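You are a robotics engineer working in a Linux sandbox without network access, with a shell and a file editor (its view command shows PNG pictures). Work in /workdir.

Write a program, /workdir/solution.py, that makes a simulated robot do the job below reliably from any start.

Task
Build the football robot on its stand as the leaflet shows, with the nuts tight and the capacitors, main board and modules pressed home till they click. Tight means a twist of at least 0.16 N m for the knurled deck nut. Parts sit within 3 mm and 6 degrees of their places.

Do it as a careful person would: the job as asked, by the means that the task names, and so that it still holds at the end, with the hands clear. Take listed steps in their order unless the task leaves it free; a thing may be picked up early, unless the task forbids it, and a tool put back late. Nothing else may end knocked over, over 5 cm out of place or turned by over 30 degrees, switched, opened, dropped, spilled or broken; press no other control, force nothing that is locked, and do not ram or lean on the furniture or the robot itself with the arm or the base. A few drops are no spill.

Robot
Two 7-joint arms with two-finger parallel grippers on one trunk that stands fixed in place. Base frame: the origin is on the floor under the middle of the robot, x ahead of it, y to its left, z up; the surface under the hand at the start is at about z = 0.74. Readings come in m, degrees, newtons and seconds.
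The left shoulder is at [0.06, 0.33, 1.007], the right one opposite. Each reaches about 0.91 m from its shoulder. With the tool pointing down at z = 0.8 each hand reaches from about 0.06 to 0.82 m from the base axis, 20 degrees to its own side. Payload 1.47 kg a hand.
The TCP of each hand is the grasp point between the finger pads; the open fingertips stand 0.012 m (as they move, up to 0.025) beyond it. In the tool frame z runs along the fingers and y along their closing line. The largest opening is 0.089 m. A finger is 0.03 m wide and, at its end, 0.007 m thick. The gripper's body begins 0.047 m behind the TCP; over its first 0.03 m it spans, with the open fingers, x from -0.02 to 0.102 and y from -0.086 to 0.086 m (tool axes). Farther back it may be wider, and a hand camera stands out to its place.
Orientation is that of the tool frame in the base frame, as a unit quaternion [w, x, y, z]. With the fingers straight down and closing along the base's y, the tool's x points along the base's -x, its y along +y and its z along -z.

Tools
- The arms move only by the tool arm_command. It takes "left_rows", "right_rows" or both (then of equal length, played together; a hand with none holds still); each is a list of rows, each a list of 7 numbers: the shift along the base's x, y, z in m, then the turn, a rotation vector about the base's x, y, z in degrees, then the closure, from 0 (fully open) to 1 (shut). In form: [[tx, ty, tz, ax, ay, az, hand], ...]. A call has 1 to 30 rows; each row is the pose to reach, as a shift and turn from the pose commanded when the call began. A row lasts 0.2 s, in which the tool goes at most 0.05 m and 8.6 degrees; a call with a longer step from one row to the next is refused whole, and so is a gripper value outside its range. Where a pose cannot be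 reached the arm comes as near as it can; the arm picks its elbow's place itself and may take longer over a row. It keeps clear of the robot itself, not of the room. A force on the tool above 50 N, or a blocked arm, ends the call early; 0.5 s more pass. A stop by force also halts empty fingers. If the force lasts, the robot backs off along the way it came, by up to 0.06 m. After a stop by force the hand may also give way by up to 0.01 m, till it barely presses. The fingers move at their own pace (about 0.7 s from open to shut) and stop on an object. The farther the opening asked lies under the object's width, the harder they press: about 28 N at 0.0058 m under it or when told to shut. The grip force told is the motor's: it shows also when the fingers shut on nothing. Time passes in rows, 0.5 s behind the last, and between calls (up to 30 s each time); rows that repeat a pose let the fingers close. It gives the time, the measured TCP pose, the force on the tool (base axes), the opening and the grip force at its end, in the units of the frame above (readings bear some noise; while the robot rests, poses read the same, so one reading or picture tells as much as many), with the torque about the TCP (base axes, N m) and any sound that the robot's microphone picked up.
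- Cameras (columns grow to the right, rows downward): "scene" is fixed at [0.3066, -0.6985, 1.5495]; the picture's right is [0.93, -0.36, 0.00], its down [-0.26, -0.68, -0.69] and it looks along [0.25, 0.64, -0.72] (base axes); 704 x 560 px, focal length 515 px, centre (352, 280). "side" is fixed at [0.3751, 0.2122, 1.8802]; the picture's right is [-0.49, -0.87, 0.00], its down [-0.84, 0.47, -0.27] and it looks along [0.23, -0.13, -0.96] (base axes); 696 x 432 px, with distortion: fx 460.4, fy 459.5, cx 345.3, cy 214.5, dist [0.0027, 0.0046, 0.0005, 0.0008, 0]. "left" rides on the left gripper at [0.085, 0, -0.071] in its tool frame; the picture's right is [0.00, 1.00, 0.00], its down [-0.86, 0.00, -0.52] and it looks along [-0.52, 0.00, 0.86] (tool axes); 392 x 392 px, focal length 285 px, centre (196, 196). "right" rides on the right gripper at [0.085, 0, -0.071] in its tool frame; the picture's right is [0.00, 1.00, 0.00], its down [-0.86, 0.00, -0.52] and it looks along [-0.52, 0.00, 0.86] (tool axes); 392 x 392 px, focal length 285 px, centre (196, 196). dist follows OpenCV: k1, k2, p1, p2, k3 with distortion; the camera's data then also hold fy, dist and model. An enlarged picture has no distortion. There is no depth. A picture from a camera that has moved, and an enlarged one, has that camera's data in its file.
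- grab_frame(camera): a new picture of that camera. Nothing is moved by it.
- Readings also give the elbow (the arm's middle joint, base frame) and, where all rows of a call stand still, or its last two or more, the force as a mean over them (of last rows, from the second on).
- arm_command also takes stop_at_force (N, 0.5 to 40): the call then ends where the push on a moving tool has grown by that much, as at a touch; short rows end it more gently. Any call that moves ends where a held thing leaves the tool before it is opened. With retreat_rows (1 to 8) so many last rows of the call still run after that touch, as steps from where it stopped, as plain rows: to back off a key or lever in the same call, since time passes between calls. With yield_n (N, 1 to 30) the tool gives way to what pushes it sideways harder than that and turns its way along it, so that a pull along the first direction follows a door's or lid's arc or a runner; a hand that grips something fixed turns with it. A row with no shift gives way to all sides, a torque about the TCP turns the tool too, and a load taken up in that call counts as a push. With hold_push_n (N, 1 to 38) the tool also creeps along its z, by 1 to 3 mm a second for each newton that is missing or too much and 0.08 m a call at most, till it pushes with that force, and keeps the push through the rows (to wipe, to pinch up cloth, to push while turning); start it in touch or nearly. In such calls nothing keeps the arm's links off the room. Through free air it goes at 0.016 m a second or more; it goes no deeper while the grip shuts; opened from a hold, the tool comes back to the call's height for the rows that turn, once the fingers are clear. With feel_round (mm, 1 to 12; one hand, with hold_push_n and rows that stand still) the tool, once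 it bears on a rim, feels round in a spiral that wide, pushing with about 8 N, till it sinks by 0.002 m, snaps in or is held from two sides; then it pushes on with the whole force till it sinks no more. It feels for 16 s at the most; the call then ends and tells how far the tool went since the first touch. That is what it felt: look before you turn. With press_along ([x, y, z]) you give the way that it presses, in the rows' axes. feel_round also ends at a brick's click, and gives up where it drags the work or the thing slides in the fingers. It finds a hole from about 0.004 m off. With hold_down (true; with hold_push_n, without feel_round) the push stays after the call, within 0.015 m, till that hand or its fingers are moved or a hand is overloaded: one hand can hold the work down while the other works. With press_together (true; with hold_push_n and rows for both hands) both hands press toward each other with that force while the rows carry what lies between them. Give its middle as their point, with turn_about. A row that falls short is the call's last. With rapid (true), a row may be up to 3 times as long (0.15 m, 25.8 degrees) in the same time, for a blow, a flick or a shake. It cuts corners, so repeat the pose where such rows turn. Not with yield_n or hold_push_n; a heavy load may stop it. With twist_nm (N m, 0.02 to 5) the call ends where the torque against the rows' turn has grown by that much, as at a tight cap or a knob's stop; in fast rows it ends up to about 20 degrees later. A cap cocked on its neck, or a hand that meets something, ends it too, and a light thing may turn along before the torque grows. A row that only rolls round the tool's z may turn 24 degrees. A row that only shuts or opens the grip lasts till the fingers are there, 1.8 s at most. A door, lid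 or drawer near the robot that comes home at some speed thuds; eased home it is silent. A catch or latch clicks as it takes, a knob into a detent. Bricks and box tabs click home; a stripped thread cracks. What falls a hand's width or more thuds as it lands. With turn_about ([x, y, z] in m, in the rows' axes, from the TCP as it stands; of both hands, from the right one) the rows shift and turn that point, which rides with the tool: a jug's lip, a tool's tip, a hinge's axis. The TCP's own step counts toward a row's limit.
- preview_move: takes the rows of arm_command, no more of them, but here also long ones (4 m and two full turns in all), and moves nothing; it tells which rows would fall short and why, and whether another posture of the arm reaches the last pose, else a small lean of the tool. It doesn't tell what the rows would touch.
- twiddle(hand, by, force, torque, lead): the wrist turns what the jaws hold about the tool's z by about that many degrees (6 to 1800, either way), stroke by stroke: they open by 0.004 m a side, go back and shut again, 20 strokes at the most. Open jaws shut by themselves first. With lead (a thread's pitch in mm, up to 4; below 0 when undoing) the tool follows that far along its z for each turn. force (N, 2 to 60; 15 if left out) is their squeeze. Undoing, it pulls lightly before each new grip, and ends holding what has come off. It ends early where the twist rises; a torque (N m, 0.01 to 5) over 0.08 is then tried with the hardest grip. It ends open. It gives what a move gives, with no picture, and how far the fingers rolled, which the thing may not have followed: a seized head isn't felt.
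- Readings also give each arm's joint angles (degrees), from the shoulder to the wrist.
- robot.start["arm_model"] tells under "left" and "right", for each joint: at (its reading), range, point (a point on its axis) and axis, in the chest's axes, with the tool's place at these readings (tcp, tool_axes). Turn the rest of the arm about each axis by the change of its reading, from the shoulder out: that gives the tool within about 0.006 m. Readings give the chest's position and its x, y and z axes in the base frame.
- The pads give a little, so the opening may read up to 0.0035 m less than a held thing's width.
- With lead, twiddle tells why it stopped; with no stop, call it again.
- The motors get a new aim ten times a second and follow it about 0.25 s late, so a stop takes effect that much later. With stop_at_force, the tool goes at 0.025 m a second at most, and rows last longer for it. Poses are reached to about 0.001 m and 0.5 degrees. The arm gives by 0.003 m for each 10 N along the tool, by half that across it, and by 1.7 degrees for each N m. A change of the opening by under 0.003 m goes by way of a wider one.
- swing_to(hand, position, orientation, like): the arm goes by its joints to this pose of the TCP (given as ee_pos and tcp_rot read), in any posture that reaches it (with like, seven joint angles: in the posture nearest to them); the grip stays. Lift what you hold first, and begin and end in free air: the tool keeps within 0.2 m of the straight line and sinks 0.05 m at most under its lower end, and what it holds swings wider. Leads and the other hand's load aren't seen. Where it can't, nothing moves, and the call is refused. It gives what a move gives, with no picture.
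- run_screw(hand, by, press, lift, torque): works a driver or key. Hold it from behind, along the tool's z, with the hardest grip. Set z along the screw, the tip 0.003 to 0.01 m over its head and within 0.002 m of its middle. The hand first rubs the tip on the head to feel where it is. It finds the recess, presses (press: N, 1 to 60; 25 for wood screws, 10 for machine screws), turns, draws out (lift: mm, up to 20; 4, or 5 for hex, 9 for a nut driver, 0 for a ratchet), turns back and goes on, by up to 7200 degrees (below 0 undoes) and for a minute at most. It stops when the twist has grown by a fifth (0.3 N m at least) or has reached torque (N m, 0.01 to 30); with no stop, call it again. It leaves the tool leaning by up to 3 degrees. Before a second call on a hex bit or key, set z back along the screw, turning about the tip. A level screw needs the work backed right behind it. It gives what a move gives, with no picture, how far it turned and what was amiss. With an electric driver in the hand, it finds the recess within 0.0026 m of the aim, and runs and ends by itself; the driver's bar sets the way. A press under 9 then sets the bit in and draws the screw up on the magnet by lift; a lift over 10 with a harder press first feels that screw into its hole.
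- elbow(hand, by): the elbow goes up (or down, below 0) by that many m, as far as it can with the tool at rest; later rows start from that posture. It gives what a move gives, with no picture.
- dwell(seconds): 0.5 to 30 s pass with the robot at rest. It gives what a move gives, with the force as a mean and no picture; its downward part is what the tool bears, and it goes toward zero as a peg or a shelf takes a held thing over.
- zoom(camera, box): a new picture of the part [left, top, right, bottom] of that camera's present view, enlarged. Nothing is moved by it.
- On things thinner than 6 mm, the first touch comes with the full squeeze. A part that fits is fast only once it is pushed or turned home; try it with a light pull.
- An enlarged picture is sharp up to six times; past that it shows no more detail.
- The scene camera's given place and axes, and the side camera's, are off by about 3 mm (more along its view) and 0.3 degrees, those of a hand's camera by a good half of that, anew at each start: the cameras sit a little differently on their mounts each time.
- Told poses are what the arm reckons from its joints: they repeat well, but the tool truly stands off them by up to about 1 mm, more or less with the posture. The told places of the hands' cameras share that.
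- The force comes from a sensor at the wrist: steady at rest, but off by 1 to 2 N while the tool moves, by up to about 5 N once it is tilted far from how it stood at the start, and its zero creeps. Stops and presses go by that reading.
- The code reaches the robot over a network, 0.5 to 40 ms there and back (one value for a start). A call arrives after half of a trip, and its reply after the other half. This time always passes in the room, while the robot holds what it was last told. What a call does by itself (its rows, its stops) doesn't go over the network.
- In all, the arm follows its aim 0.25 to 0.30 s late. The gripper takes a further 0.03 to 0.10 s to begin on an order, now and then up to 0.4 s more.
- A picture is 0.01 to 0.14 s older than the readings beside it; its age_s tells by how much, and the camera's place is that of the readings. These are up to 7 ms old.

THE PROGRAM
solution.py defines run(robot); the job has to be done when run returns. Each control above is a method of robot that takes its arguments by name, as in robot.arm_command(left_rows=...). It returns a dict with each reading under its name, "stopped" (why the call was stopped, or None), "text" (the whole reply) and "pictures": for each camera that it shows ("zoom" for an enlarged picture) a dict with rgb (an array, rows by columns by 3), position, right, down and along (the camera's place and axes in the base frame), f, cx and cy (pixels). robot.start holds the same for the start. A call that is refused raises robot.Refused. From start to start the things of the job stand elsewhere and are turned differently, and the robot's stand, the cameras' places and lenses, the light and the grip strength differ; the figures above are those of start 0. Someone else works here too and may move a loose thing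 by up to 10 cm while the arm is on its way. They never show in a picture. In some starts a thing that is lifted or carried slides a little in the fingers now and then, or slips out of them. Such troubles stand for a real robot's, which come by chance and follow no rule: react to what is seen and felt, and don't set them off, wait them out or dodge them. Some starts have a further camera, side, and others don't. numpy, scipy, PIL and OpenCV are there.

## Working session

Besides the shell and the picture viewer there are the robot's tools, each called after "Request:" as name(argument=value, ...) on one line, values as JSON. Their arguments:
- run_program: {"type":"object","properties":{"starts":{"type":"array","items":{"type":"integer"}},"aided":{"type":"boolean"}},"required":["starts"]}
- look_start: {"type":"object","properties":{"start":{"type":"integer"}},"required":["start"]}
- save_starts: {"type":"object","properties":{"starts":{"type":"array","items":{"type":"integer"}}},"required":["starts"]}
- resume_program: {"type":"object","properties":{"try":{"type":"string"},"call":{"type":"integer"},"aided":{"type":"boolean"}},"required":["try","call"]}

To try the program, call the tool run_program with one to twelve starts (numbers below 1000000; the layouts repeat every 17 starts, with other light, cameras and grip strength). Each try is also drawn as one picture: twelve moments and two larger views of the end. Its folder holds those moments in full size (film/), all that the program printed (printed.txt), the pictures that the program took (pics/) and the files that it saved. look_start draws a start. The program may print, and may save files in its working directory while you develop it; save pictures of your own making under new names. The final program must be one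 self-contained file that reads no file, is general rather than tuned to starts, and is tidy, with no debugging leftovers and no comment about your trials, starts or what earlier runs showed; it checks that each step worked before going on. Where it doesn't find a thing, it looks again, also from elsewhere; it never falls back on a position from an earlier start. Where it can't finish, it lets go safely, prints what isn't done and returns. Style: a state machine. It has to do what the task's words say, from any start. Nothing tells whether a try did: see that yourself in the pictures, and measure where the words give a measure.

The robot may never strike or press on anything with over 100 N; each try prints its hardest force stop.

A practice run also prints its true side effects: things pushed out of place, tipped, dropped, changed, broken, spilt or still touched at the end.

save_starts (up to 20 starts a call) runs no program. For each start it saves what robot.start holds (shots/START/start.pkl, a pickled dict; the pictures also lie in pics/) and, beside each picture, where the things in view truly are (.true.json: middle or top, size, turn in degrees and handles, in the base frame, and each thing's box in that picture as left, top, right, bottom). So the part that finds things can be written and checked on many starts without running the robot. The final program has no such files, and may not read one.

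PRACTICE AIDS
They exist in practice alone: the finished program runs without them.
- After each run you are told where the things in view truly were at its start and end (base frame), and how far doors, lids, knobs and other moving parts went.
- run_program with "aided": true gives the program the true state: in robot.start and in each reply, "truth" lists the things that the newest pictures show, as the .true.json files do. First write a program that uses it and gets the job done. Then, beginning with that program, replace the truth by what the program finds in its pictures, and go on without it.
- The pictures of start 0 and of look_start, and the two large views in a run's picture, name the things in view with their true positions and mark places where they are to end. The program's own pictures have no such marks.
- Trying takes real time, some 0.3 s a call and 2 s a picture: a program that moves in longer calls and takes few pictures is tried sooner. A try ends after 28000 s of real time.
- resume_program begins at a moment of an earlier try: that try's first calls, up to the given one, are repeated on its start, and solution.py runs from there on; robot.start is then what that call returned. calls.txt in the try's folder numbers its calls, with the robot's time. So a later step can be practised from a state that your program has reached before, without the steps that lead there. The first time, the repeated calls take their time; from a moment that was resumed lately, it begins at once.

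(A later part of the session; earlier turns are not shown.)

```bash
cd /workdir && cat src/35_finding.py src/40_hands.py
```

```text
# ---------------------------------------------------------------- finding the things on the table

@dataclasses.dataclass(frozen=True, eq=False)
class Kind:
    """What a kind of thing looks like and how it may lie."""
    name: str
    shape: Shape
    count: int = 1
    sides: int = 1          # how many of SIDES_UP it may rest on
    wobble: float = 0.0     # degrees that it may lean beyond that
    twins: tuple = ()       # moves about its middle that leave it looking much the same
    yaws: tuple = (0, 360)
    loose: bool = True
    level: float = TABLE    # the height of a fixed thing's origin


HALF_TURN = (turn(Z, 180),)
FACING_US = (-115, -65)
KINDS = {kind.name: kind for kind in (
    Kind("chassis", CHASSIS_ON_STAND, yaws=FACING_US, loose=False, level=TABLE + CHASSIS_TOP),
    Kind("leaflet", LEAFLET, twins=(shift(82), shift(-82)), yaws=FACING_US, loose=False),
    Kind("rail", RAIL, loose=False),
    Kind("rack", RACK, twins=HALF_TURN, loose=False),
    Kind("board", BOARD, sides=3, twins=HALF_TURN),
    Kind("dribbler", DRIBBLER, sides=6),
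    Kind("solenoid", SOLENOID, sides=4, twins=HALF_TURN),
    Kind("deck", DECK),
    Kind("sleeve", SLEEVE, 3, sides=2),
    Kind("gyro", GYRO, sides=6),
    Kind("radio", RADIO, sides=6, twins=(turn(Z, 90),)),
    Kind("battery", BATTERY, sides=6, twins=HALF_TURN),
    Kind("drive", DRIVE, 4, sides=6, wobble=15),
    Kind("capacitor", CAPACITOR, 2, sides=3),
    Kind("nut", NUT, 3, sides=3))}
SURE, LIKELY, DOUBTFUL = 1.36, 1.2, 0.95


@dataclasses.dataclass(eq=False)
class Thing:
    kind: Kind
    pose: np.ndarray
    borne: float = 0.0      # the share of its edges that pictures bore out
    merit: float = 0.0      # that, and how well its colours matched
    seated: object = None   # the step of the leaflet that it has been fitted for

    @property
    def body(self):
        return self.kind.shape, self.pose

    @property
    def middle(self):
        return apply(self.pose, self.kind.shape.middle)


def gap(shape, T, others, sparse=1):
    """About the least distance between a placed shape and the others; below zero where they overlap."""
    least = 50.0
    for other, S in others:
        between = inv(T) @ S
        if np.linalg.norm(apply(between, other.middle) - shape.middle) < shape.radius + other.radius + least:
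            points = apply(between, other.cloud[::sparse])
            points = points[((points > shape.corners.min(0) - least) & (points < shape.corners.max(0) + least)).all(1)]
            least = min(least, shape.distance(points).min(initial=least))
    return least


def around(point, reach):
    return point[0] - reach, point[0] + reach, point[1] - reach, point[1] + reach


class Scene:
    """What is known of the things on the table."""

    def __init__(self):
        self.things, self.rng = [], np.random.default_rng(0)

    def all(self, name):
        return [thing for thing in self.things if thing.kind.name == name]

    def bodies(self, but=None):
        return [thing.body for thing in self.things if thing is not but]

    def missing(self, kind):
        return kind.count - len(self.all(kind.name))

    @property
    def table(self):
        """The table's top as x0, x1, y0, y1; the stand is screwed to its middle."""
        x, y = self.all("chassis")[0].pose[:2, 3]
        return x - 240, x + 400, y - 645, y + 645

    def level(self, but=None):
        """A height over all that stands on the table, the leaflet aside."""
        tops = [apply(thing.pose, thing.kind.shape.corners)[:, 2].max() for thing in self.things
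                if thing is not but and thing.kind.name != "leaflet"]
        return max(tops + [TABLE + 110])

    def ground(self, point):
        """The height of what is known to lie under a point."""
        firm = [thing.body for thing in self.things if thing.seated or not thing.kind.loose]
        far, _, _ = first_hit(firm, np.r_[point[:2], TABLE + 150], -Z[None])
        return TABLE + max(150 - far[0], 0)

    def fit(self, kind, poses, evidence, width):
        """The best fit to the edges in the pictures, from poses that may be off by about that width."""
        lean, rise = (1 + kind.wobble / 2, width / (2 if kind.wobble else 5)) if kind.loose else (0.1, 0.3)
        sigma, middle = (width, width, rise, lean, lean, 5), pose(kind.shape.middle)

        def best(starts):
            fits = [Thing(kind, *refine(kind.shape, T, evidence.pictures, sigma, self.bodies())) for T in starts]
            return max((self.rated(thing, evidence) for thing in fits), key=lambda thing: thing.merit)

        thing = best(poses)
        twin = best([thing.pose @ middle @ move @ inv(middle) for move in kind.twins]) if kind.twins else thing
        return max(thing, twin, key=lambda thing: thing.merit)

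    @staticmethod
    def rated(thing, evidence):
        usual = thing.pose[2, 2] > 0.9 or thing.kind.wobble > 0
        thing.merit = thing.borne + evidence.likeness(*thing.body) + 0.1 * usual
        return thing

    def candidates(self, kind, evidence, area):
        """The best fit of a kind of thing at each of the likeliest places within an area."""
        shape, count, found = kind.shape, self.missing(kind), []
        width = np.clip(shape.radius / 4, 6, 50)
        heights = TABLE + max(shape.middle[2], 10) * np.array([0.6, 1, 1.4]) if kind.loose else kind.level + shape.middle[2:]

        def search(place, rounds):
            return evidence.search(kind, place, width, TABLE if kind.wobble else self.ground(place), self.rng, rounds)

        places = evidence.peaks(shape, area, heights, 10 + 2 * count)
        rough = [max((likeness for _, likeness in search(place, 1)), default=0) for place in places]
        searches = [search(places[k], 6) for k in np.argsort(rough)[::-1][:count + 2] if rough[k]]
        for guesses in sorted(filter(None, searches), key=lambda guesses: -guesses[0][1]):
            best = guesses[0][1]
            if best < 0.55 or sum(thing.merit > best + 0.5 for thing in found) >= count:
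                break
            poses = [T for T, likeness in guesses if likeness > 0.8 * best][:6 if kind.wobble else 2]
            poses += [T for T, _ in guesses[len(poses):] if T[2, 2] > 0.9 and kind.sides > 1][:1]
            fit = self.fit(kind, poses, evidence, min(width / 3, 8))
            found = [thing for thing in found if not self.same(thing, fit) or thing.merit > fit.merit]
            found += [fit] * (not any(self.same(thing, fit) for thing in found))
        return found

    @staticmethod
    def same(one, other):
        return np.linalg.norm(one.middle - other.middle) < 0.6 * min(one.kind.shape.radius, other.kind.shape.radius)

    def accept(self, pool, least, evidence):
        """Take on the candidates of at least that merit which are still wanted and lie in no other thing."""
        for thing in sorted(pool, key=lambda thing: -thing.merit):
            if thing.merit >= least and self.missing(thing.kind) and not any(self.same(thing, t) for t in self.things):
                if self.rated(thing, evidence).merit >= least and gap(*thing.body, self.bodies(), 3) > -6:
                    self.things.append(thing)
                    evidence.account_for([thing.body])

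    def find_fixtures(self, pictures):
        evidence = Evidence(pictures, self.bodies())
        for kind in (kind for kind in KINDS.values() if not kind.loose and self.missing(kind)):
            if kind.name == "chassis":
                area = (400, 800, -300, 300)
            elif self.all("chassis"):
                evidence.keep_to(self.table if kind.name != "leaflet" else (self.table[0], 3000, -1000, 1000))
                area = self.table if kind.name != "leaflet" else (self.table[0] + 400, self.table[1] + 50, -300, 300)
            else:
                return
            self.accept(self.candidates(kind, evidence, area), DOUBTFUL, evidence)

    def take_in(self, pictures, area=None):
        """Check the loose things that these pictures show, and look for missing ones within an area."""
        area = area or self.table
        shown = [thing for thing in self.things if thing.kind.loose and not thing.seated
                 and sum(p.shows_whole(*thing.body) for p in pictures) >= min(2, len(pictures))]
        self.things = [thing for thing in self.things if thing not in shown]
        evidence = Evidence(pictures, self.bodies())
        evidence.keep_to(self.table)
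        pool = [self.fit(thing.kind, [thing.pose], evidence, 2.5) for thing in shown]
        self.accept([thing for thing in pool if not thing.kind.wobble], SURE, evidence)
        searched = {}
        for least in (SURE, LIKELY, DOUBTFUL):
            for kind in KINDS.values():
                if not kind.loose or not self.missing(kind) or searched.get(kind) == len(self.things):
                    continue
                searched[kind] = len(self.things)
                pool += self.candidates(kind, evidence, area)
                self.accept(pool, SURE, evidence)
            self.accept(pool, least, evidence)
# ---------------------------------------------------------------- the arms

DOWN = turn(Y, 180)
ARM_SPAN, WRIST_LENGTH, WRIST_OFFSET = 630.0, 246.8, 76.0
WINDING = 150.0


class Trouble(Exception):
    """A step did not work out."""


class OutOfReach(Trouble):
    """An arm did not get to where it was sent."""


def tool_pose(at, yaw, pitch=0.0):
    """At yaw 0 the camera is on the robot's side; pitch swings the fingers toward the camera's side."""
    return pose(at) @ turn(Z, yaw) @ turn(Y, pitch) @ DOWN


def lean_of(T):
    return rotvec(swing(-Z, T[:3, 2]))


class Hand:
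    """One arm with its gripper and camera."""

    def __init__(self, robot, name):
        self.robot, self.name, self.side = robot, name, 1 if name == "left" else -1
        model = robot.start["arm_model"][name]
        self.shoulder = 1000 * (np.array(robot.start["chest position"])
                                + np.array(model["point"][0]) @ np.array(robot.start["chest axes"]))
        self.rest = tool_pose((300, 480 * self.side, 1080), 150 * self.side)
        self.mount, self.closure, self.heard = Mount(), 0.0, []
        self.read(robot.start)
        self.aim, self.usual_joints = self.pose, self.joints

    def read(self, reply):
        def value(key):
            return np.array(reply[f"{self.name}_{key}"], float)

        w, *xyz = value("tcp_rot")
        self.pose = pose(1000 * value("ee_pos"), Rotation.from_quat([*xyz, w]).as_matrix())
        self.opening, self.joints = 1000 * float(value("opening")), value("joint angles")
        self.force = value("mean force" if f"{self.name}_mean force" in reply else "wrist_force")
        self.elbow, self.torque = 1000 * value("elbow"), value("wrist_torque")
        self.stopped, self.text = reply["stopped"], reply["text"]
        self.heard += [line for line in self.text.splitlines() if line.startswith("heard")]

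    @property
    def clicked(self):
        return any("snap" in sound or "click" in sound for sound in self.heard)

    # -- what the arm can reach

    def winding(self, T):
        """About the angle of the last joint at this pose."""
        yaw = heading((inv(turn(lean_of(T))) @ T @ DOWN)[:3, 0])
        return (yaw - heading(T[:3, 3] - self.shoulder) - 172 * self.side + 180) % 360 - 180

    def stretch(self, T):
        """From 0 for an easy place and lean to above 1 for one that is out of reach."""
        flange = T[:3, 3] - WRIST_LENGTH * T[:3, 2] - self.shoulder
        along = flange @ T[:3, 2]
        span = np.hypot(along, np.linalg.norm(flange - along * T[:3, 2]) - WRIST_OFFSET)
        inward = -angle(T[:3, 2], -Z) * np.cos(np.radians(heading(T[:3, 2]) - heading(flange)))
        return max((span - 430) / (ARM_SPAN - 430), (270 - span) / 100, inward / 45, 0)

    def strain(self, T):
        """The stretch, or likewise how near the wrist is to the end of its turn."""
        return max(self.stretch(T), (abs(self.winding(T)) - 90) / (WINDING - 90))

    def leaned(self, T, degrees, pivot):
        """The pose turned about a point so that the fingers point farther away from the shoulder."""
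        return pose(pivot) @ turn(unit(np.cross(pivot - self.shoulder, Z)), degrees) @ pose(-pivot) @ T

    def eased(self, T):
        """The pose with just so much lean that it is in easy reach."""
        return min((self.leaned(T, degrees, T[:3, 3]) for degrees in range(0, 46, 2)), key=lambda S: max(self.stretch(S), 0.9))

    def route(self, goals, length=42.0, degrees=7.5):
        """Poses from here through the goals in steps of that size, the wrist turning the way that is free."""
        poses, here = [], self.pose
        wound = self.winding(here)
        wound += 360 * round((self.side * self.joints[6] - wound) / 360)
        for goal in goals:
            wound_goal = self.winding(goal)
            if apart(goal, here)[1] < 20 and abs(wound_goal - wound) > 270:
                wound_goal += 360 * np.sign(wound - wound_goal)
            ends = np.array([[*T[:3, 3], *lean_of(T), w] for T, w in ((here, wound), (goal, wound_goal))])
            knots = np.linspace(ends[0], ends[1], 41)
            yaws = np.unwrap([k[6] + heading(k[:3] - self.shoulder) + 172 * self.side for k in knots], period=360)
            knots[:, 6] = yaws
            steps = np.diff(knots, axis=0)
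            cost = np.maximum(np.linalg.norm(steps[:, :3], axis=1) / length,
                              (np.linalg.norm(steps[:, 3:6], axis=1) + np.abs(steps[:, 6])) / degrees)
            cost = np.r_[0, np.cumsum(cost + 1e-9)]
            count = int(cost[-1] + 0.999)
            for at in np.r_[(np.arange(count) + 0.5) / count if count > 1 else [], 1] * cost[-1]:
                k = np.array([np.interp(at, cost, column) for column in knots.T])
                poses.append(pose(k[:3]) @ turn(k[3:6]) @ turn(Z, k[6]) @ DOWN)
            poses[-1], here, wound = goal, goal, wound_goal
        return poses

    def rows(self, poses, start):
        steps = [offset(T, start) for T in poses]
        return {f"{self.name}_rows": [[*map(float, s[:3] / 1000), *map(float, s[3:]), self.closure] for s in steps]}

    # -- moving

    def play(self, poses, **options):
        """Run through poses; true if nothing stopped the hand."""
        start = self.pose if max(apart(self.aim, self.pose)) < 2 else self.aim
        for k in range(0, len(poses), 30):
            self.read(self.robot.arm_command(**self.rows(poses[k:k + 30], start), **options))
            start = poses[k:k + 30][-1]
            self.aim = self.pose if self.stopped or "commanded pose" in self.text or "hold_push_n" in options else start
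            if self.stopped:
                return False
        return True

    def go(self, *goals, pace=1.0):
        """Move through free air."""
        self.play(self.route(goals, 42 * pace, 7.5 * pace) + [goals[-1]])
        distance, degrees = apart(self.pose, goals[-1])
        if self.stopped:
            raise Trouble(self.stopped)
        if distance > 5 or degrees > 3:
            raise OutOfReach(f"the {self.name} hand fell short by {distance:.0f} mm and {degrees:.0f} degrees")

    def feel_to(self, *goals, force, stride=5.0):
        """Move slowly till the push grows by that force; true if the hand arrived without."""
        return self.play(self.route(goals, stride, 3), stop_at_force=force)

    def settle(self, goal):
        for _ in range(3):
            distance, degrees = apart(self.pose, goal)
            if distance < 0.35 and degrees < 0.55:
                break
            self.play(self.route([goal], 10, 4) + [goal])

    def open_to(self, opening):
        self.closure = float(np.clip(1 - opening / FULL_OPENING, 0, 1))
        self.play([self.pose])

    def raise_elbow(self):
        """Bring the elbow back up where it has wandered to one side."""
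        line = apply(self.pose, -WRIST_LENGTH * Z) - self.shoulder
        if angle(np.cross(line, self.elbow - self.shoulder), np.cross(line, Z)) > 30:
            with contextlib.suppress(self.robot.Refused):
                self.read(self.robot.elbow(hand=self.name, by=0.2))
                self.aim = self.pose

    def untangle(self):
        """Swing into the usual posture at the resting place."""
        x, y, z, w = Rotation.from_matrix(self.rest[:3, :3]).as_quat()
        self.read(self.robot.swing_to(hand=self.name, position=list(self.rest[:3, 3] / 1000), orientation=[w, x, y, z],
                                      like=list(self.usual_joints)))
        self.aim = self.pose

    def twiddle(self, degrees, torque):
        """Screw on or off what lies between the fingers; returns how far they turned."""
        reply = self.robot.twiddle(hand=self.name, by=degrees, lead=float(np.sign(degrees)), torque=torque)
        self.read(reply)
        self.aim, self.closure = self.pose, 1 - self.opening / FULL_OPENING
        return reply["fingers rolled"]

    # -- seeing

    def picture(self, box=None):
        if box is None:
            data = self.robot.grab_frame(camera=self.name)["pictures"][self.name]
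        else:
            data = self.robot.zoom(camera=self.name, box=[int(round(edge)) for edge in box])["pictures"]["zoom"]
        picture = Picture(data, self.mount)
        picture.tool = pose(self.pose[:3, 3], (picture.told @ inv(HAND_CAMERA))[:3, :3])
        picture.told = picture.tool @ HAND_CAMERA
        picture.blockers = [(fingers(round(self.opening)), picture.tool), (PALM_FRONT, picture.tool)]
        return picture

    def close_up(self, points, margin=12.0):
        """An enlarged picture of these points."""
        local = apply(inv(self.pose @ HAND_CAMERA), points)
        pixels = CAMERA_SIZE / 2 + CAMERA_FOCUS * local[:, :2] / np.maximum(local[:, 2:], 20)
        lo, hi = np.clip([pixels.min(0), pixels.max(0)], 0, CAMERA_SIZE)
        half = np.clip((hi - lo).max() / 2 + margin * CAMERA_FOCUS / np.median(local[:, 2]), 40, CAMERA_SIZE / 2)
        middle = np.clip((lo + hi) / 2, half, CAMERA_SIZE - half).round()
        return self.picture([*(middle - int(half)), *(middle + int(half))])


def viewing(point, yaw, pitch, distance, above_axis=10.0):
    """The tool pose from which the camera sees a point that far off, so many degrees away from the fingers."""
    camera = tool_pose((0, 0, 0), yaw, pitch) @ HAND_CAMERA
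    sight = camera[:3, :3] @ turn(X, above_axis)[:3, 2]
    return tool_pose(point - distance * sight - camera[:3, 3], yaw, pitch)
```

```bash
cd /workdir && cat src/50_planning.py
```

```text
# ---------------------------------------------------------------- the leaflet's steps and the grips for them

@dataclasses.dataclass(frozen=True, eq=False)
class Step:
    name: str
    host: str               # the part that it is fitted to
    seat: np.ndarray        # in the host's frame
    entry: float            # how high over its seat the part begins to engage
    rise: float             # how high over its seat it is free of all the rest
    ways: int = 1           # in how many turned ways it fits
    finish: str = "rest"    # or "click", or "screw"

    def __str__(self):
        return {"rest": "fit the {}", "click": "press the {} home", "screw": "screw the {} tight"}[self.finish].format(self.name)


STEPS = [Step("solenoid", "chassis", shift(0, -17), 7, 85), Step("dribbler", "chassis", shift(0, -60), 8, 85, 2),
         *[Step("drive", "chassis", T, 8, 85) for T in WHEELS],
         *[Step("capacitor", "chassis", shift(x, 2), 8, 85, 24, "click") for x in (34, -34)],
         *[Step("sleeve", "chassis", shift(*post), POST_HEIGHT, 85, 24) for post in POSTS],
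         Step("deck", "chassis", shift(z=DECK_LEVEL), 15, 30),
         *[Step("nut", "deck", shift(*post, DECK_THICK), 12.5, 28, 24, "screw") for post in POSTS],
         Step("board", "deck", shift(0, -28, DECK_THICK), 10.5, 28, 1, "click"),
         Step("gyro", "board", shift(33, 0, 13.9), 5.6, 30, 2, "click"),
         Step("radio", "board", shift(-33, 0, 13.9), 5.6, 30, 2, "click"),
         Step("battery", "deck", shift(0, 68.5, -DECK_LEVEL), DECK_TOP, 85)]


@dataclasses.dataclass(frozen=True, eq=False)
class Grip:
    tool: np.ndarray        # the tool's pose in the part's frame
    width: float
    pitch: float
    final: bool             # whether the part can be fitted from it


def grips(centre, width, bite, yaws, final=(0,), pitches=range(-108, 109, 12)):
    """Grips round a point of a part; the fingertips reach beyond that point by the bite."""
    return [Grip(tool_pose(centre, yaw, pitch) @ shift(z=bite - tip_depth(width)), width, pitch, pitch in final)
            for yaw in yaws for pitch in pitches]


ALONG_X, ALONG_Y, ALL_ROUND = (90, 270), (0, 180), range(0, 360, 15)
SLIGHT = (-12, 0, 12)
GRIPS = {
    "solenoid": grips((0, 0, 15), 26, 5, ALONG_X)
    + [Grip(shift(z=15) @ turn(Y, a) @ tool_pose((0, 0, 0), yaw) @ shift(z=6 - tip_depth(26)), 26, a, False)
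       for a in range(-180, 180, 15) for yaw in ALONG_X if a],
    "dribbler": grips((0, 0, 48), 16, 9, ALONG_Y, SLIGHT) + grips((0, 0, 44), 76, 5, ALONG_X, ()),
    "drive": grips((10.3, 0, 38), 36.4, 10, ALONG_X, SLIGHT) + grips((24.1, 0, 21.2), 56.6, 7, ALONG_Y, ()),
    "capacitor": grips((0, 0, 45), 22, 4, ALL_ROUND, (0,), (0,)) + grips((0, 0, 34), 22, 5, ALL_ROUND, ()),
    "sleeve": grips((0, 0, 50), 12.9, 8, ALL_ROUND, SLIGHT, SLIGHT) + grips((0, 0, 46), 12.9, 4, ALL_ROUND, ()),
    "deck": grips((0, -27.85, 8), 13.9, 4.3, ALONG_Y, (0,), (0,)) + grips((0, -27.85, 9.5), 13.9, 1.5, ALONG_Y, (), (-15, 15)),
    "nut": grips((0, 0, 9), 22.6, 5, ALL_ROUND, (0,), (0,)) + grips((0, 0, 9), 22.6, 2, ALL_ROUND, ()),
    "board": grips((0, 0, 23), 22.1, 5, ALONG_X + ALONG_Y, (0,), (0,)) + grips((0, 0, 25), 22.1, 2, ALONG_Y, (), (-24, -12, 12, 24)),
    "gyro": grips((0, 0, 10), 22.8, 5, ALONG_X + ALONG_Y, (0,), (0,)) + grips((0, 0, 10), 22.8, 2, ALONG_X + ALONG_Y, ()),
    "radio": grips((0, 0, 10), 25.8, 5, ALONG_Y, (0,), (0,)) + grips((0, 0, 10), 19.8, 5, ALONG_X, (0,), (0,))
    + grips((0, 0, 10), 25.8, 2, ALONG_Y, ()) + grips((0, 0, 10), 19.8, 2, ALONG_X, ()),
    "battery": grips((0, 0, 84), 18.4, 10, ALONG_Y, SLIGHT, SLIGHT) + grips((0, 0, 62), 18.4, 6, ALONG_Y, ())
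    + grips((0, 0, 86), 34.8, 8, ALONG_X, range(-36, 37, 12), range(-36, 37, 12)) + grips((0, 0, 62), 34.8, 3, ALONG_X, ()),
}
STANDING = {"drive": turn(Y, -13)}
HOVER, LIFT = 70.0, 45.0


def lowest(shape, T):
    return apply(T, shape.corners)[:, 2].min()


def hand_gap(tool, opening, others):
    """About how near the fingers and the palm come to other things or to the table."""
    return min(min(gap(shape, tool, others), lowest(shape, tool) - TABLE + 0.7) for shape in (fingers(round(opening)), PALM))


@dataclasses.dataclass
class Plan:
    hand: Hand
    grip: Grip
    opening: float          # of the fingers on their way to the part
    goal: np.ndarray        # the part's pose when it is let go
    final: bool


class Planner:
    """Finds a grip that takes a part to its seat, or else to a place where it can be gripped anew."""

    def __init__(self, scene, hands, thing, step, shunned):
        self.scene, self.hands, self.thing, self.step, self.shunned = scene, hands, thing, step, shunned
        self.shape, self.grips, self.others = thing.kind.shape, GRIPS[step.name], scene.bodies(thing)
        self.rooms = {}

    def room(self, tool, width, part, play):
        """The best opening for coming to a part or leaving it, and the room that the hand then has."""
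        key = (tool.round(1) + 0).tobytes(), width, play
        if key not in self.rooms:
            best = width, min(hand_gap(tool, width, self.others), gap(PALM, tool, [(self.shape, part)]))
            options = []
            for opening in (min(width + extra, FULL_OPENING) for extra in play if best[1] > 0.8):
                room = min(hand_gap(tool @ shift(z=-back), opening, self.others) for back in (0, 20, 45, 80))
                options.append((min(room, best[1] + 2, 0.5 * (opening - width) + 3 * (len(play) == 1)), opening))
                if room > 0.5 * (opening - width):
                    break
            self.rooms[key] = max(options)[::-1] if options else best
        return self.rooms[key]

    def effort(self, hand, part, grip, rise=LIFT):
        """How hard it is to reach a grip, and to lift the part from there; inf if that cannot be done."""
        tool = part @ grip.tool
        if angle(tool[:3, 2], -Z) > 66:
            return np.inf
        strain = max(hand.strain(tool), hand.stretch(shift(z=rise) @ tool), hand.stretch(tool @ shift(z=-HOVER)))
        failures = sum(max(1 - apart(tool, T)[1] / 50, 0) for other, T in self.shunned
                       if other is hand and apart(tool, T)[0] < 30)
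        return strain ** 3 + (angle(tool[:3, 2], -Z) / 50) ** 2 + 0.6 * failures if strain < 1 else np.inf

    def cramp(self, part, grip, play=(16, 10, 6)):
        room = self.room(part @ grip.tool, grip.width, part, play)[1]
        return 1.5 * max(1 - room / 5, 0) ** 2 if room > 0.8 else np.inf

    def picks(self, part, grips):
        """The ways of taking up a part that can be used: their cost, hand and grip."""
        grips = [grip for grip in grips if abs((part @ grip.tool)[2, 1]) < 0.42]
        ways = [(self.effort(hand, part, grip) + abs((part @ grip.tool)[2, 1]), hand, grip)
                for hand in self.hands for grip in grips]
        ways = [(cost + self.cramp(part, grip), hand, grip) for cost, hand, grip in ways if cost < np.inf]
        return sorted((way for way in ways if way[0] < np.inf), key=lambda way: way[0])

    def fittings(self):
        """For each hand and final grip, the cost of the best way to hold the part at its seat, and that seat."""
        seat, table, efforts = self.scene.all(self.step.host)[0].pose @ self.step.seat, {}, {}
        for hand, grip in itertools.product(self.hands, (grip for grip in self.grips if grip.final)):
            ways = []
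            for part in (seat @ turn(Z, 360 * k / self.step.ways) for k in range(self.step.ways)):
                key = hand, ((part @ grip.tool).round(1) + 0).tobytes()
                if key not in efforts:
                    cost = self.effort(hand, part, grip, self.step.rise) + abs(grip.pitch) / 25
                    efforts[key] = cost + self.cramp(part, grip, (5,)) if cost < np.inf else cost
                ways.append((efforts[key], part))
            if min(cost for cost, _ in ways) < np.inf:
                table[hand, grip] = min(ways, key=lambda way: way[0])
        return table

    def to_seat(self, part):
        """Cost, hand and grip of the ways that take a part straight to its seat."""
        ways = [(cost + self.fittings[hand, grip][0], hand, grip)
                for cost, hand, grip in self.picks(part, {grip: 0 for _, grip in self.fittings})
                if (hand, grip) in self.fittings]
        return sorted(ways, key=lambda way: way[0])

    def free_places(self):
        """Some places on the table with room round them, near the stand if possible."""
        x0, _, _, _ = self.scene.table
        stand, here = self.scene.all("chassis")[0].pose[:3, 3], self.thing.middle
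        grid = np.array([[x, y, TABLE + 8] for x in np.arange(x0 + 30 + self.shape.radius, 720, 25)
                         for y in np.arange(-500, 501, 25)])
        room = np.min([np.maximum(cKDTree(apply(T, shape.cloud)[:, :2]).query(grid[:, :2])[0], 0)
                       for shape, T in self.others], 0) - self.shape.radius
        cost = (np.maximum(70 - room, 0) / 35) ** 2 + np.abs(grid[:, 0] - 500) / 300 \
            + np.abs(grid[:, 1] - stand[1]) / 700 + np.linalg.norm(grid - here, axis=1) / 1200
        places = []
        for k in np.argsort(cost):
            if room[k] > 12 and len(places) < 7 and all(np.linalg.norm(grid[k] - place) > 110 for _, place in places):
                places.append((cost[k], grid[k]))
        return places

    def by_way_of(self, picks, attitude, onward):
        """Ways to put the part down in this attitude from one of the picks, such that there is a way onward."""
        level = [way for way in picks if angle((attitude @ way[2].tool)[:3, 2], -Z) < 66
                 and abs((attitude @ way[2].tool)[2, 1]) < 0.3]
        ways = []
        for (cost, place), yaw in itertools.product(self.free_places(), range(0, 360, 20)):
            goal = turn(Z, yaw) @ attitude
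            goal = shift(*(place - apply(goal, self.shape.middle))[:2], TABLE - lowest(self.shape, goal)) @ goal
            ways += [(cost + pick + self.effort(hand, goal, grip), hand, grip, goal) for pick, hand, grip in level[:10]]
        checked, after = [], {}
        for cost, hand, grip, goal in sorted(ways, key=lambda way: way[0]):
            if cost == np.inf or (len(checked) >= 6 and cost > checked[0][0]) or len(after) > 25:
                break
            cost += self.cramp(goal, grip, (10,))
            if cost < np.inf and goal.tobytes() not in after:
                after[goal.tobytes()] = min((way[0] for way in onward(goal)), default=np.inf)
            if cost < np.inf and after[goal.tobytes()] < np.inf:
                checked = sorted(checked + [(cost + 0.5 * after[goal.tobytes()], hand, grip, goal)], key=lambda way: way[0])
        return checked

    def plan(self):
        """The best plan for the part as it lies, if there is any."""
        part, standing = self.thing.pose, STANDING.get(self.step.name, np.eye(4))

        def plan(hand, grip, goal, final):
            return Plan(hand, grip, self.room(part @ grip.tool, grip.width, part, (16, 10, 6))[0], goal, final)

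        def to_stand(goal):
            return self.picks(goal, [grip for grip in self.grips if angle((standing @ grip.tool)[:3, 2], -Z) < 55])

        for _, hand, grip in self.to_seat(part):
            return plan(hand, grip, self.fittings[hand, grip][1], True)
        picks = self.picks(part, self.grips)
        for attitude, onward in ((standing, self.to_seat), (pose(rot=part[:3, :3]), to_stand)):
            for _, hand, grip, goal in self.by_way_of(picks, attitude, onward):
                return plan(hand, grip, goal, False)
        return None

    def put_down(self, hand, grip):
        """A plan for freeing the hand of the part that it holds in this grip, if there is any."""
        attitudes = [STANDING.get(self.step.name, np.eye(4))] + [pose(rot=side) for side in SIDES_UP[1:]]
        for attitude, onward in itertools.product(attitudes, (self.to_seat, lambda goal: [(0,)])):
            for _, _, _, goal in self.by_way_of([(0, hand, grip)], attitude, onward):
                return Plan(hand, grip, grip.width, goal, False)
        return None
```

```bash
cd /workdir && sed -n 1,250p src/60_job.py
```

```text
# ---------------------------------------------------------------- the job

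State = enum.Enum("State", "SURVEY CALIBRATE CHOOSE INSPECT PLAN PICK STAGE ALIGN INSERT PRESS SCREW VERIFY REVIEW "
                           "RECOVER FINISH DONE")
PATIENCE = 14       # how often a state may come up for one step
TWIST = 0.24        # N m, with a margin over what counts as tight
OVERVIEW = (46, 0, 346, 300)


def centred(held, grip):
    """The pose that a part takes in the tool frame as the fingers close on it."""
    meant = held @ grip.tool
    square = pose(meant[:3, 3] * [1, 0, 1]) @ swing(meant[:3, 1], Y) @ pose(rot=meant[:3, :3])
    return square @ inv(grip.tool)


class Job:
    """The state machine: each state is a method that returns the next state."""

    def __init__(self, robot):
        self.scene, self.hands = Scene(), [Hand(robot, "left"), Hand(robot, "right")]
        self.hand, self.calibrated = self.hands[1], False
        self.thing = self.place = None      # the part in hand or next in turn, and where to look for it
        self.way = self.held = None         # the plan for it, and its pose in the tool frame while it is held
        self.fast = False                   # whether it has clicked home or been screwed tight
        self.visits, self.shunned = collections.Counter(), []

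    def run(self):
        state = State.SURVEY
        while state is not State.DONE:
            state = self.advance(state)

    def advance(self, state):
        self.visits[self.step, state] += 1
        if self.visits[self.step, state] > PATIENCE:
            state = State.FINISH
        try:
            return getattr(self, state.name.lower())()
        except Exception as trouble:
            print(f"{state.name.lower()}: {trouble}")
            self.log("trouble", trouble)
            return State.DONE if state is State.FINISH else State.RECOVER

    @property
    def steps(self):
        """The steps that are still to do."""
        return [step for step in STEPS if not any(thing.seated is step for thing in self.scene.things)]

    @property
    def step(self):
        return next(iter(self.steps), None)

    @property
    def chassis(self):
        return self.scene.all("chassis")[0]

    def seat(self, step, near):
        """The pose that a step's part is to have: of those that fit, the nearest to a given one."""
        seat = self.scene.all(step.host)[0].pose @ step.seat
        return min((seat @ turn(Z, 360 * k / step.ways) for k in range(step.ways)), key=lambda T: apart(T, near)[1])

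    def tries(self, state):
        return self.visits[self.step, state]

    # -- getting about

    def use(self, hand):
        """Give the table to this hand."""
        if hand is not self.hand:
            self.park()
        self.hand = hand

    def park(self):
        if apart(self.hand.pose, self.hand.rest)[0] > 20:
            try:
                self.travel(self.hand.rest)
            except OutOfReach:
                self.hand.untangle()

    def travel(self, goal):
        """Up, across and down to a pose, over all that stands on the table."""
        hand, level = self.hand, self.scene.level(self.thing if self.held is not None else None) + 18
        riders = [(fingers(round(hand.opening)), np.eye(4)), (PALM, np.eye(4))]
        riders += [(self.thing.kind.shape, self.held)] if self.held is not None else []

        def raised(T):
            for _ in range(3):
                T = hand.eased(shift(z=max(level - min(lowest(shape, T @ S) for shape, S in riders), 0)) @ T)
            return T

        hand.go(*map(raised, [hand.pose, *hand.route([goal], 150, 40)]), goal)

    def outlooks(self, hand, point, distance, count):
        """Poses from which the hand's camera sees a point from well different sides; they vary from look to look."""
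        options, level, bodies, rng = [], self.scene.level() + 15, self.scene.bodies(), self.scene.rng
        tall = [thing.body for thing in self.scene.things if np.linalg.norm(thing.middle - point) > 0.6 * thing.kind.shape.radius]
        for yaw, pitch, lean in itertools.product(np.arange(rng.uniform(0, 20), 360, 20), (-24, -12, 6), (0, 15, 30, 45)):
            T = hand.leaned(viewing(point, yaw, pitch, distance), lean, point)
            eye = (T @ HAND_CAMERA)[:3, 3]
            slant, strain = angle(eye - point, Z), hand.strain(T)
            if strain < 0.9 and slant < 60 and lowest(fingers(89), T) > level:
                hidden = first_hit(tall, eye, unit(point - eye)[None])[0][0] < distance - 25
                cost = 0.4 * strain ** 2 + abs(slant - 36) / 40 + lean / 100 + hidden + rng.uniform(0, 0.15)
                options.append((cost, eye - point, T))
        chosen = []
        while options and len(chosen) < count:
            best = min(range(len(options)), key=lambda k: options[k][0]
                       - sum(min(angle(options[k][1], sight), 60) for _, sight, _ in chosen) / 30)
            option = options.pop(best)
            if hand_gap(option[2], FULL_OPENING, bodies) > 20:
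                chosen.append(option)
        return sorted((T for _, _, T in chosen), key=lambda T: hand.winding(T) * np.sign(-hand.winding(hand.pose)))

    def look_round(self, point, reach, distance, count, hand=None):
        """Pictures of what lies within reach of a point."""
        hand = hand or min(self.hands, key=lambda hand: np.linalg.norm(point - hand.shoulder) - 40 * (hand is self.hand))
        self.use(hand)
        hand.raise_elbow()
        if hand.opening < 20:
            hand.open_to(FULL_OPENING)
        pictures = []
        for T in self.outlooks(hand, point, distance, count):
            with contextlib.suppress(OutOfReach):
                self.travel(T)
            pictures.append(hand.close_up(point[None], reach))
        return pictures

    # -- finding things

    def survey(self):
        """Sweep the table with each hand's camera, by another path each time."""
        pictures, sweep = [], sum(count for (_, state), count in self.visits.items() if state is State.SURVEY) - 1
        for hand in self.hands:
            self.use(hand)
            hand.open_to(FULL_OPENING)
            for k, y in enumerate((560, 455, 325, 195, 65)):
                x, lean = ((480, 10), (570, -1))[(k + sweep) % 2]
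                camera = shift(x, (y - 20 * (sweep % 3)) * hand.side, 1185) @ turn(Y, -lean) @ tool_pose((0, 0, 0), 90 * hand.side, 17)
                with contextlib.suppress(OutOfReach):
                    self.travel(camera @ shift(*-HAND_CAMERA[:3, 3]))
                pictures += [hand.picture((0, 0, 236, 236)), hand.picture((156, 0, 392, 236))]
            if hand is self.hands[0] and not self.scene.all("leaflet"):
                self.travel(tool_pose((540 - 15 * (sweep % 3), -10, 1120), 0, -30))
                pictures.append(hand.picture())
        self.scene.find_fixtures(pictures)
        if not self.scene.all("chassis"):
            return State.SURVEY
        self.scene.take_in(pictures)
        return State.CHOOSE if self.calibrated else State.CALIBRATE

    def calibrate(self):
        """Find how each hand's camera sits, and where exactly the chassis stands."""
        poses = []
        for hand in self.hands[::-1]:
            middle = self.chassis.pose[:3, 3]
            pictures = self.look_round(middle, 105, 280, 4, hand) + self.look_round(middle, 105, 420, 1, hand)
            poses.append(calibrate(hand.mount, pictures, *self.chassis.body))
        if max(apart(*poses)) > 3:
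            raise Trouble("the two cameras disagree on the chassis")
        self.chassis.pose, self.calibrated = nudge(poses[0], offset(poses[1], poses[0]) / 2), True
        return State.CHOOSE

    def loose(self):
        return [thing for thing in self.scene.all(self.step.name) if not thing.seated]

    def choose(self):
        self.way = None
        if not self.steps:
            return State.FINISH
        if not self.loose():
            return State.SURVEY if self.tries(State.SURVEY) < 4 else State.FINISH
        seat = self.seat(self.step, np.eye(4))[:3, 3]
        self.place = min((thing.middle for thing in self.loose()), key=lambda place: np.linalg.norm(place - seat) - 20 * place[2]
                         + 900 * sum(np.linalg.norm(T[:3, 3] - place) < 45 for hand, T in self.shunned if hand is None))
        return State.INSPECT

    def inspect(self):
        """Look closely at the part; where it is not there, look wider."""
        for reach, distance in ((KINDS[self.step.name].shape.radius + 45, 270), (190, 400)):
            self.scene.take_in(self.look_round(self.place, reach, distance, 3), around(self.place, reach))
            near = [thing for thing in self.loose() if np.linalg.norm(thing.middle - self.place) < reach - 20]
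            if near:
                self.thing = min(near, key=lambda thing: np.linalg.norm(thing.middle - self.place))
                well_seen = distance < 300 and np.linalg.norm(self.thing.middle - self.place) < 30
                self.place = self.thing.middle
                return State.PLAN if well_seen else State.INSPECT
        return State.SURVEY if self.tries(State.SURVEY) < 4 else State.CHOOSE

    def planner(self):
        return Planner(self.scene, self.hands, self.thing, self.step, self.shunned)

    def plan(self):
        self.way = self.planner().plan()
        if self.way is None:
            self.shunned.append((None, pose(self.place)))
            return State.CHOOSE
        return State.PICK

    # -- handling

    def pick(self):
        hand, grip, thing = self.way.hand, self.way.grip, self.thing
        shape, others = thing.kind.shape, self.scene.bodies(thing)
        self.use(hand)
        hand.open_to(self.way.opening)
        self.travel(thing.pose @ grip.tool @ shift(z=-HOVER))
        picture = hand.close_up(apply(thing.pose, shape.corners))
        thing.pose, borne = refine(shape, thing.pose, [picture], (0.8, 0.8, 0.3, 0.3, 0.3, 0.1 if shape.round else 1), others)
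        self.log("hover", borne, thing, picture)
        if borne < (0.5 if self.tries(State.PICK) < 5 else 0.25) * thing.borne:
            return State.INSPECT
        tool = thing.pose @ grip.tool
        if not hand.feel_to(tool @ shift(z=-8), tool, force=7):
            raise Trouble(f"the fingers met something on their way to the {thing.kind.name}")
        hand.settle(tool)
        hand.open_to(0)
        self.log("grip", hand.opening, grip.width, hand.force)
        if not -3 < hand.opening - grip.width < 2:
            raise Trouble(f"the fingers closed to {hand.opening:.0f} mm on the {thing.kind.name}")
        self.held = centred(inv(hand.pose) @ thing.pose, grip)
        self.lift(LIFT)
        self.check_hold()
        return State.ALIGN if self.way.final else State.STAGE

    def lift(self, height):
        """Lift the held part straight up; if it is stuck, leave it."""
        start = self.hand.pose
        if not self.hand.feel_to(shift(z=height) @ start, force=14) and self.holds():
            self.hand.feel_to(start, force=18)
            self.let_go(6)
            raise Trouble(f"the {self.thing.kind.name} does not come up")

    def holds(self):
        return self.held is not None and self.hand.opening > max(self.way.grip.width - 9, 5)

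    def check_hold(self):
        """See that the part is still in the fingers, and how it sits there."""
        hand, thing, shape = self.hand, self.thing, self.thing.kind.shape
        if not self.holds():
            raise Trouble(f"the {thing.kind.name} has slipped out")
        picture = hand.close_up(apply(hand.pose @ self.held, shape.corners), 8)

        def fit(T, *sigma):
            return refine(shape, T, [picture], (*sigma, 0.1 if shape.round else 0.5), self.scene.bodies(thing), picture.tool)

        T, borne = fit(picture.tool @ self.held, 0.7, 0.4, 0.4, 0.4, 1.5)
        slides = [fit(picture.tool @ shift(z=down) @ self.held, 2, 0.4, 2.5, 0.5, 5) for down in (0, 5)]
        slid, borne_slid = max(slides, key=lambda fit: fit[1])
        self.log("held", borne, offset(inv(picture.tool) @ T, self.held), borne_slid, offset(inv(picture.tool) @ slid, self.held), hand.opening, (picture, shape, T))
        if borne_slid > 1.12 * borne + 0.03:
```

```bash
cd /workdir && sed -n 250,480p src/60_job.py
```

```text
        if borne_slid > 1.12 * borne + 0.03:
            T, borne = fit(slid, 0.7, 0.4, 0.7, 0.4, 1.5)
            self.log("SLID", borne, (picture, shape, T))
        self.held, thing.pose = inv(picture.tool) @ T, T
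        if borne < 0.2:
            raise Trouble(f"the {thing.kind.name} does not sit in the fingers as it should")
        return picture

    def let_go(self, extra):
        hand = self.hand
        self.thing.pose, self.held = hand.pose @ self.held, None
        self.place = self.thing.middle
        hand.open_to(hand.opening + extra)
        hand.go(hand.pose @ shift(z=-HOVER), pace=0.4)

    def stage(self):
        """Put the part down on the table, to grip it anew."""
        hand, goal = self.hand, self.way.goal
        self.travel(shift(z=25) @ goal @ inv(self.held))
        with contextlib.suppress(Trouble):
            self.check_hold()
        rests = not hand.feel_to(shift(z=-8) @ goal @ inv(self.held), force=4, stride=2)
        self.log("staged", rests, hand.force, lowest(self.thing.kind.shape, hand.pose @ self.held))
        self.let_go(10)
        return State.INSPECT

    def refit(self, thing, pictures, width):
        """The level pose of the chassis or of a fitted part, as these pictures show it."""
        shape = CHASSIS if thing is self.chassis else thing.kind.shape
        lean, spin = (1.0, 1.5) if thing.kind.name == "deck" else (0.1, 0.8)
        sigma = width, width, 0.35, lean, lean, spin * width
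        T, borne = refine(shape, thing.pose, pictures, sigma, self.scene.bodies(thing))
        self.log(thing.kind.name, borne, offset(T, thing.pose), (pictures[-1], shape, T))
        return levelled(T, thing.pose[2, 3]) if borne > 0.25 else thing.pose

    def track(self, pictures, width):
        """Follow the robot that is being built as it shifts on its stand."""
        topmost = next((deck for deck in self.scene.all("deck") if deck.seated), self.chassis)
        move = self.refit(topmost, pictures, width) @ inv(topmost.pose)
        for thing in self.scene.things:
            if thing.seated or thing is self.chassis:
                thing.pose = move @ thing.pose
        for board in self.scene.all("board"):
            if board.seated:
                board.pose = self.refit(board, pictures, 0.4)

    def align(self):
        """Bring the part over its seat, and see the two together."""
        hand, step = self.hand, self.step
        self.travel(shift(z=step.rise) @ self.way.goal @ inv(self.held))
        self.check_hold()
        home = self.way.goal @ inv(self.held)
        if max(apart(home, self.way.goal @ self.way.grip.tool)) > 3:
            if hand.strain(home) > 1 or hand_gap(home, hand.opening + 5, self.scene.bodies(self.thing)) < 0.3:
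                raise Trouble(f"the {step.name} has slid too far to be fitted")
        if step.rise > step.entry + 20:
            hand.go(shift(z=step.rise) @ home, pace=0.4)
        if not hand.feel_to(shift(z=step.entry + 8) @ home, force=8):
            raise Trouble(f"the {step.name} met something above its seat")
        self.track([self.check_hold(), hand.picture(OVERVIEW)], 1.0)
        self.way.goal = self.seat(step, self.way.goal)
        return State.INSERT

    def height(self):
        """How high the held part is over the place where it is to be let go."""
        return (self.hand.pose @ self.held)[2, 3] - self.way.goal[2, 3]

    def insert(self):
        hand, step = self.hand, self.step
        home, enough = self.way.goal @ inv(self.held), 2.5 if step.finish == "rest" else step.entry - 2
        hand.settle(shift(z=step.entry + 4) @ home)
        hand.heard.clear()
        self.log("over", self.height(), offset(hand.pose, home))
        hand.feel_to(shift(z=-3) @ home, force=5, stride=1.5)
        self.log("down", self.height(), offset(hand.pose, home), hand.force, bool(hand.stopped), hand.heard, hand.elbow.round())
        for radius in (3, 3)[:1 + (step.entry > 20)]:
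            if self.holds() and self.height() > enough:
                hand.play([hand.pose] * 3, hold_push_n=12, feel_round=radius, press_along=[0, 0, -1])
                self.log("felt", self.height(), offset(hand.pose, home), hand.force, hand.text)
        if not self.holds() or self.height() > enough:
            raise Trouble(f"the {step.name} does not go in")
        self.fast = False
        if step.finish == "rest":
            self.let_go(5)
        return {"rest": State.VERIFY, "click": State.PRESS, "screw": State.SCREW}[step.finish]

    def press(self):
        """Press the part home: as it is held, or else with the shut fingertips."""
        hand, shape = self.hand, self.thing.kind.shape
        if self.held is not None:
            if not hand.clicked:
                hand.feel_to(shift(z=-18) @ hand.pose, force=15, stride=1.5)
            self.log("pressed", self.height(), hand.force, hand.stopped, hand.heard)
            self.let_go(5)
        if not hand.clicked:
            top = self.way.goal @ pose(shape.corners[:, 2].max() * Z, self.way.grip.tool[:3, :3]) @ shift(z=-tip_depth(0))
            hand.open_to(0)
            self.travel(shift(z=self.step.entry + 8) @ top)
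            hand.feel_to(shift(z=-25) @ top, force=32, stride=1.5)
            self.log("tips", offset(hand.pose, top), hand.force, hand.stopped, hand.heard)
            hand.go(shift(z=HOVER) @ top, pace=0.4)
            hand.open_to(self.way.opening)
        self.fast = hand.clicked
        return State.VERIFY

    def screw(self):
        """Run the nut down till it is tight; where it binds too soon, take it off again."""
        hand, grip = self.hand, self.way.grip
        square, turned = self.way.goal @ grip.tool, 0
        start = shift(z=self.height()) @ square
        self.thing.pose, self.held = self.way.goal, None
        if max(apart(hand.pose, start)) > 1.5:
            hand.open_to(grip.width + 8)
            hand.settle(start)
        while turned < 3600:
            turned += hand.twiddle(1800, TWIST)
            self.log("twiddle", turned, hand.pose[2, 3] - square[2, 3], hand.text)
            if hand.stopped:
                break
        self.fast = "torque asked" in str(hand.stopped) and turned > 1400
        if self.fast:
            hand.go(hand.pose @ shift(z=-HOVER), pace=0.4)
            return State.VERIFY
        for _ in range(3):
            hand.twiddle(-1800, 2 * TWIST)
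            self.log("undo", hand.pose[2, 3] - square[2, 3], hand.opening, hand.text)
            if hand.stopped:
                break
        self.held = inv(grip.tool)
        raise Trouble("the nut does not run down")

    # -- checking

    def sits(self, thing, step, pictures, width):
        """Whether these pictures show a part in its seat."""
        shape, seat = thing.kind.shape, self.seat(step, thing.pose)
        sigma = width, width, width, 2 * width, 2 * width, 0.1 if shape.round else 2 * width
        T, thing.borne = refine(shape, seat, pictures, sigma, self.scene.bodies(thing))
        distance, degrees = apart(T, seat)
        self.log("sits", thing.kind.name, thing.borne, offset(T, seat), (pictures[-1], shape, T))
        good = thing.borne > 0.3 and distance < 2.4 and degrees < 4.5
        thing.pose = levelled(T, seat[2, 3]) if good else T
        return good

    def look_over(self, count, hand=None):
        """Pictures of the robot from all round, and its pose by them."""
        pictures = self.look_round(self.chassis.pose[:3, 3] + 40 * Z, 105, 290, count, hand)
        self.track(pictures, 1.5)
        return pictures

    def verify(self):
        """See that the part is in its seat: from where the hand is, or in doubt from all round."""
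        step, thing = self.step, self.thing
        thing.pose = self.way.goal
        if step.finish == "screw" or not self.sits(thing, step, [self.hand.picture(OVERVIEW)], 1.0):
            thing.pose = self.way.goal
            if not self.sits(thing, step, self.look_over(3, self.hand), 1.5):
                if not self.fast:
                    print(f"verify: the {step.name} is not in its seat")
                    self.place = thing.middle
                    return State.PLAN if thing.borne > 0.4 else State.INSPECT
                thing.pose = self.seat(step, thing.pose)
        if step.finish == "click" and not self.fast:
            print(f"verify: the {step.name} has not been heard to click")
            if self.tries(State.PRESS) < 3:
                self.way.goal = thing.pose
                return State.PRESS
        thing.seated, self.shunned, self.way = step, [], None
        return State.REVIEW if self.step is None or self.step.name == "deck" else State.CHOOSE

    def review(self):
        """Look the robot over: a part that has left its seat has to be fitted again."""
        covered = any(deck.seated for deck in self.scene.all("deck"))
        parts = [thing for thing in self.scene.things if thing.seated and thing.seated.finish == "rest"
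                 and (not covered or thing.kind.name == "battery")]
        for _ in range(2):
            pictures = self.look_over(3)
            parts = [thing for thing in parts if not self.sits(thing, thing.seated, pictures, 1.5)]
            if not parts:
                break
        for thing in parts:
            print(f"review: the {thing.kind.name} has left its seat")
            thing.seated = None
        return State.CHOOSE

    # -- setbacks and the end

    def recover(self):
        """Get the hand free, and choose where to go on."""
        hand, way = self.hand, self.way
        hand.open_to(0 if self.held is not None else hand.opening + 8 * (hand.closure > 0.99))
        if way:
            self.shunned.append((way.hand, (self.thing.pose if self.held is None else way.goal) @ way.grip.tool))
        if self.holds():
            self.lift(max(self.step.rise - self.height(), 3) if way.final else 20)
            if way.final and self.tries(State.ALIGN) % 3:
                return State.ALIGN
            self.way = self.planner().put_down(hand, Grip(inv(self.held), way.grip.width, 0, False))
            if self.way and self.tries(State.RECOVER) < PATIENCE - 2:
                return State.STAGE
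            self.way = way
            return State.FINISH
        if self.held is not None:
            self.place = np.r_[apply(hand.pose @ self.held, self.thing.kind.shape.middle)[:2], TABLE + 20]
            self.held = None
            self.scene.things.remove(self.thing)
        if lowest(fingers(round(hand.opening)), hand.pose) < self.scene.level():
            with contextlib.suppress(OutOfReach):
                hand.go(hand.pose @ shift(z=-45), pace=0.4)
        if self.tries(State.RECOVER) % 3 == 0:
            self.park()
            hand.untangle()
        self.way = None
        return State.SURVEY if not self.calibrated else State.INSPECT if way else State.CHOOSE

    def finish(self):
        """Let go of what is still held, take the hands away, and tell what is not done."""
        for step in self.steps:
            print(f"not done: {step}")
        if self.holds():
            self.hand.feel_to(shift(z=-200) @ self.hand.pose, force=4)
            self.let_go(10)
        self.park()
        return State.DONE

    def log(self, *what):
        pass


def run(robot):
    Job(robot).run()
```

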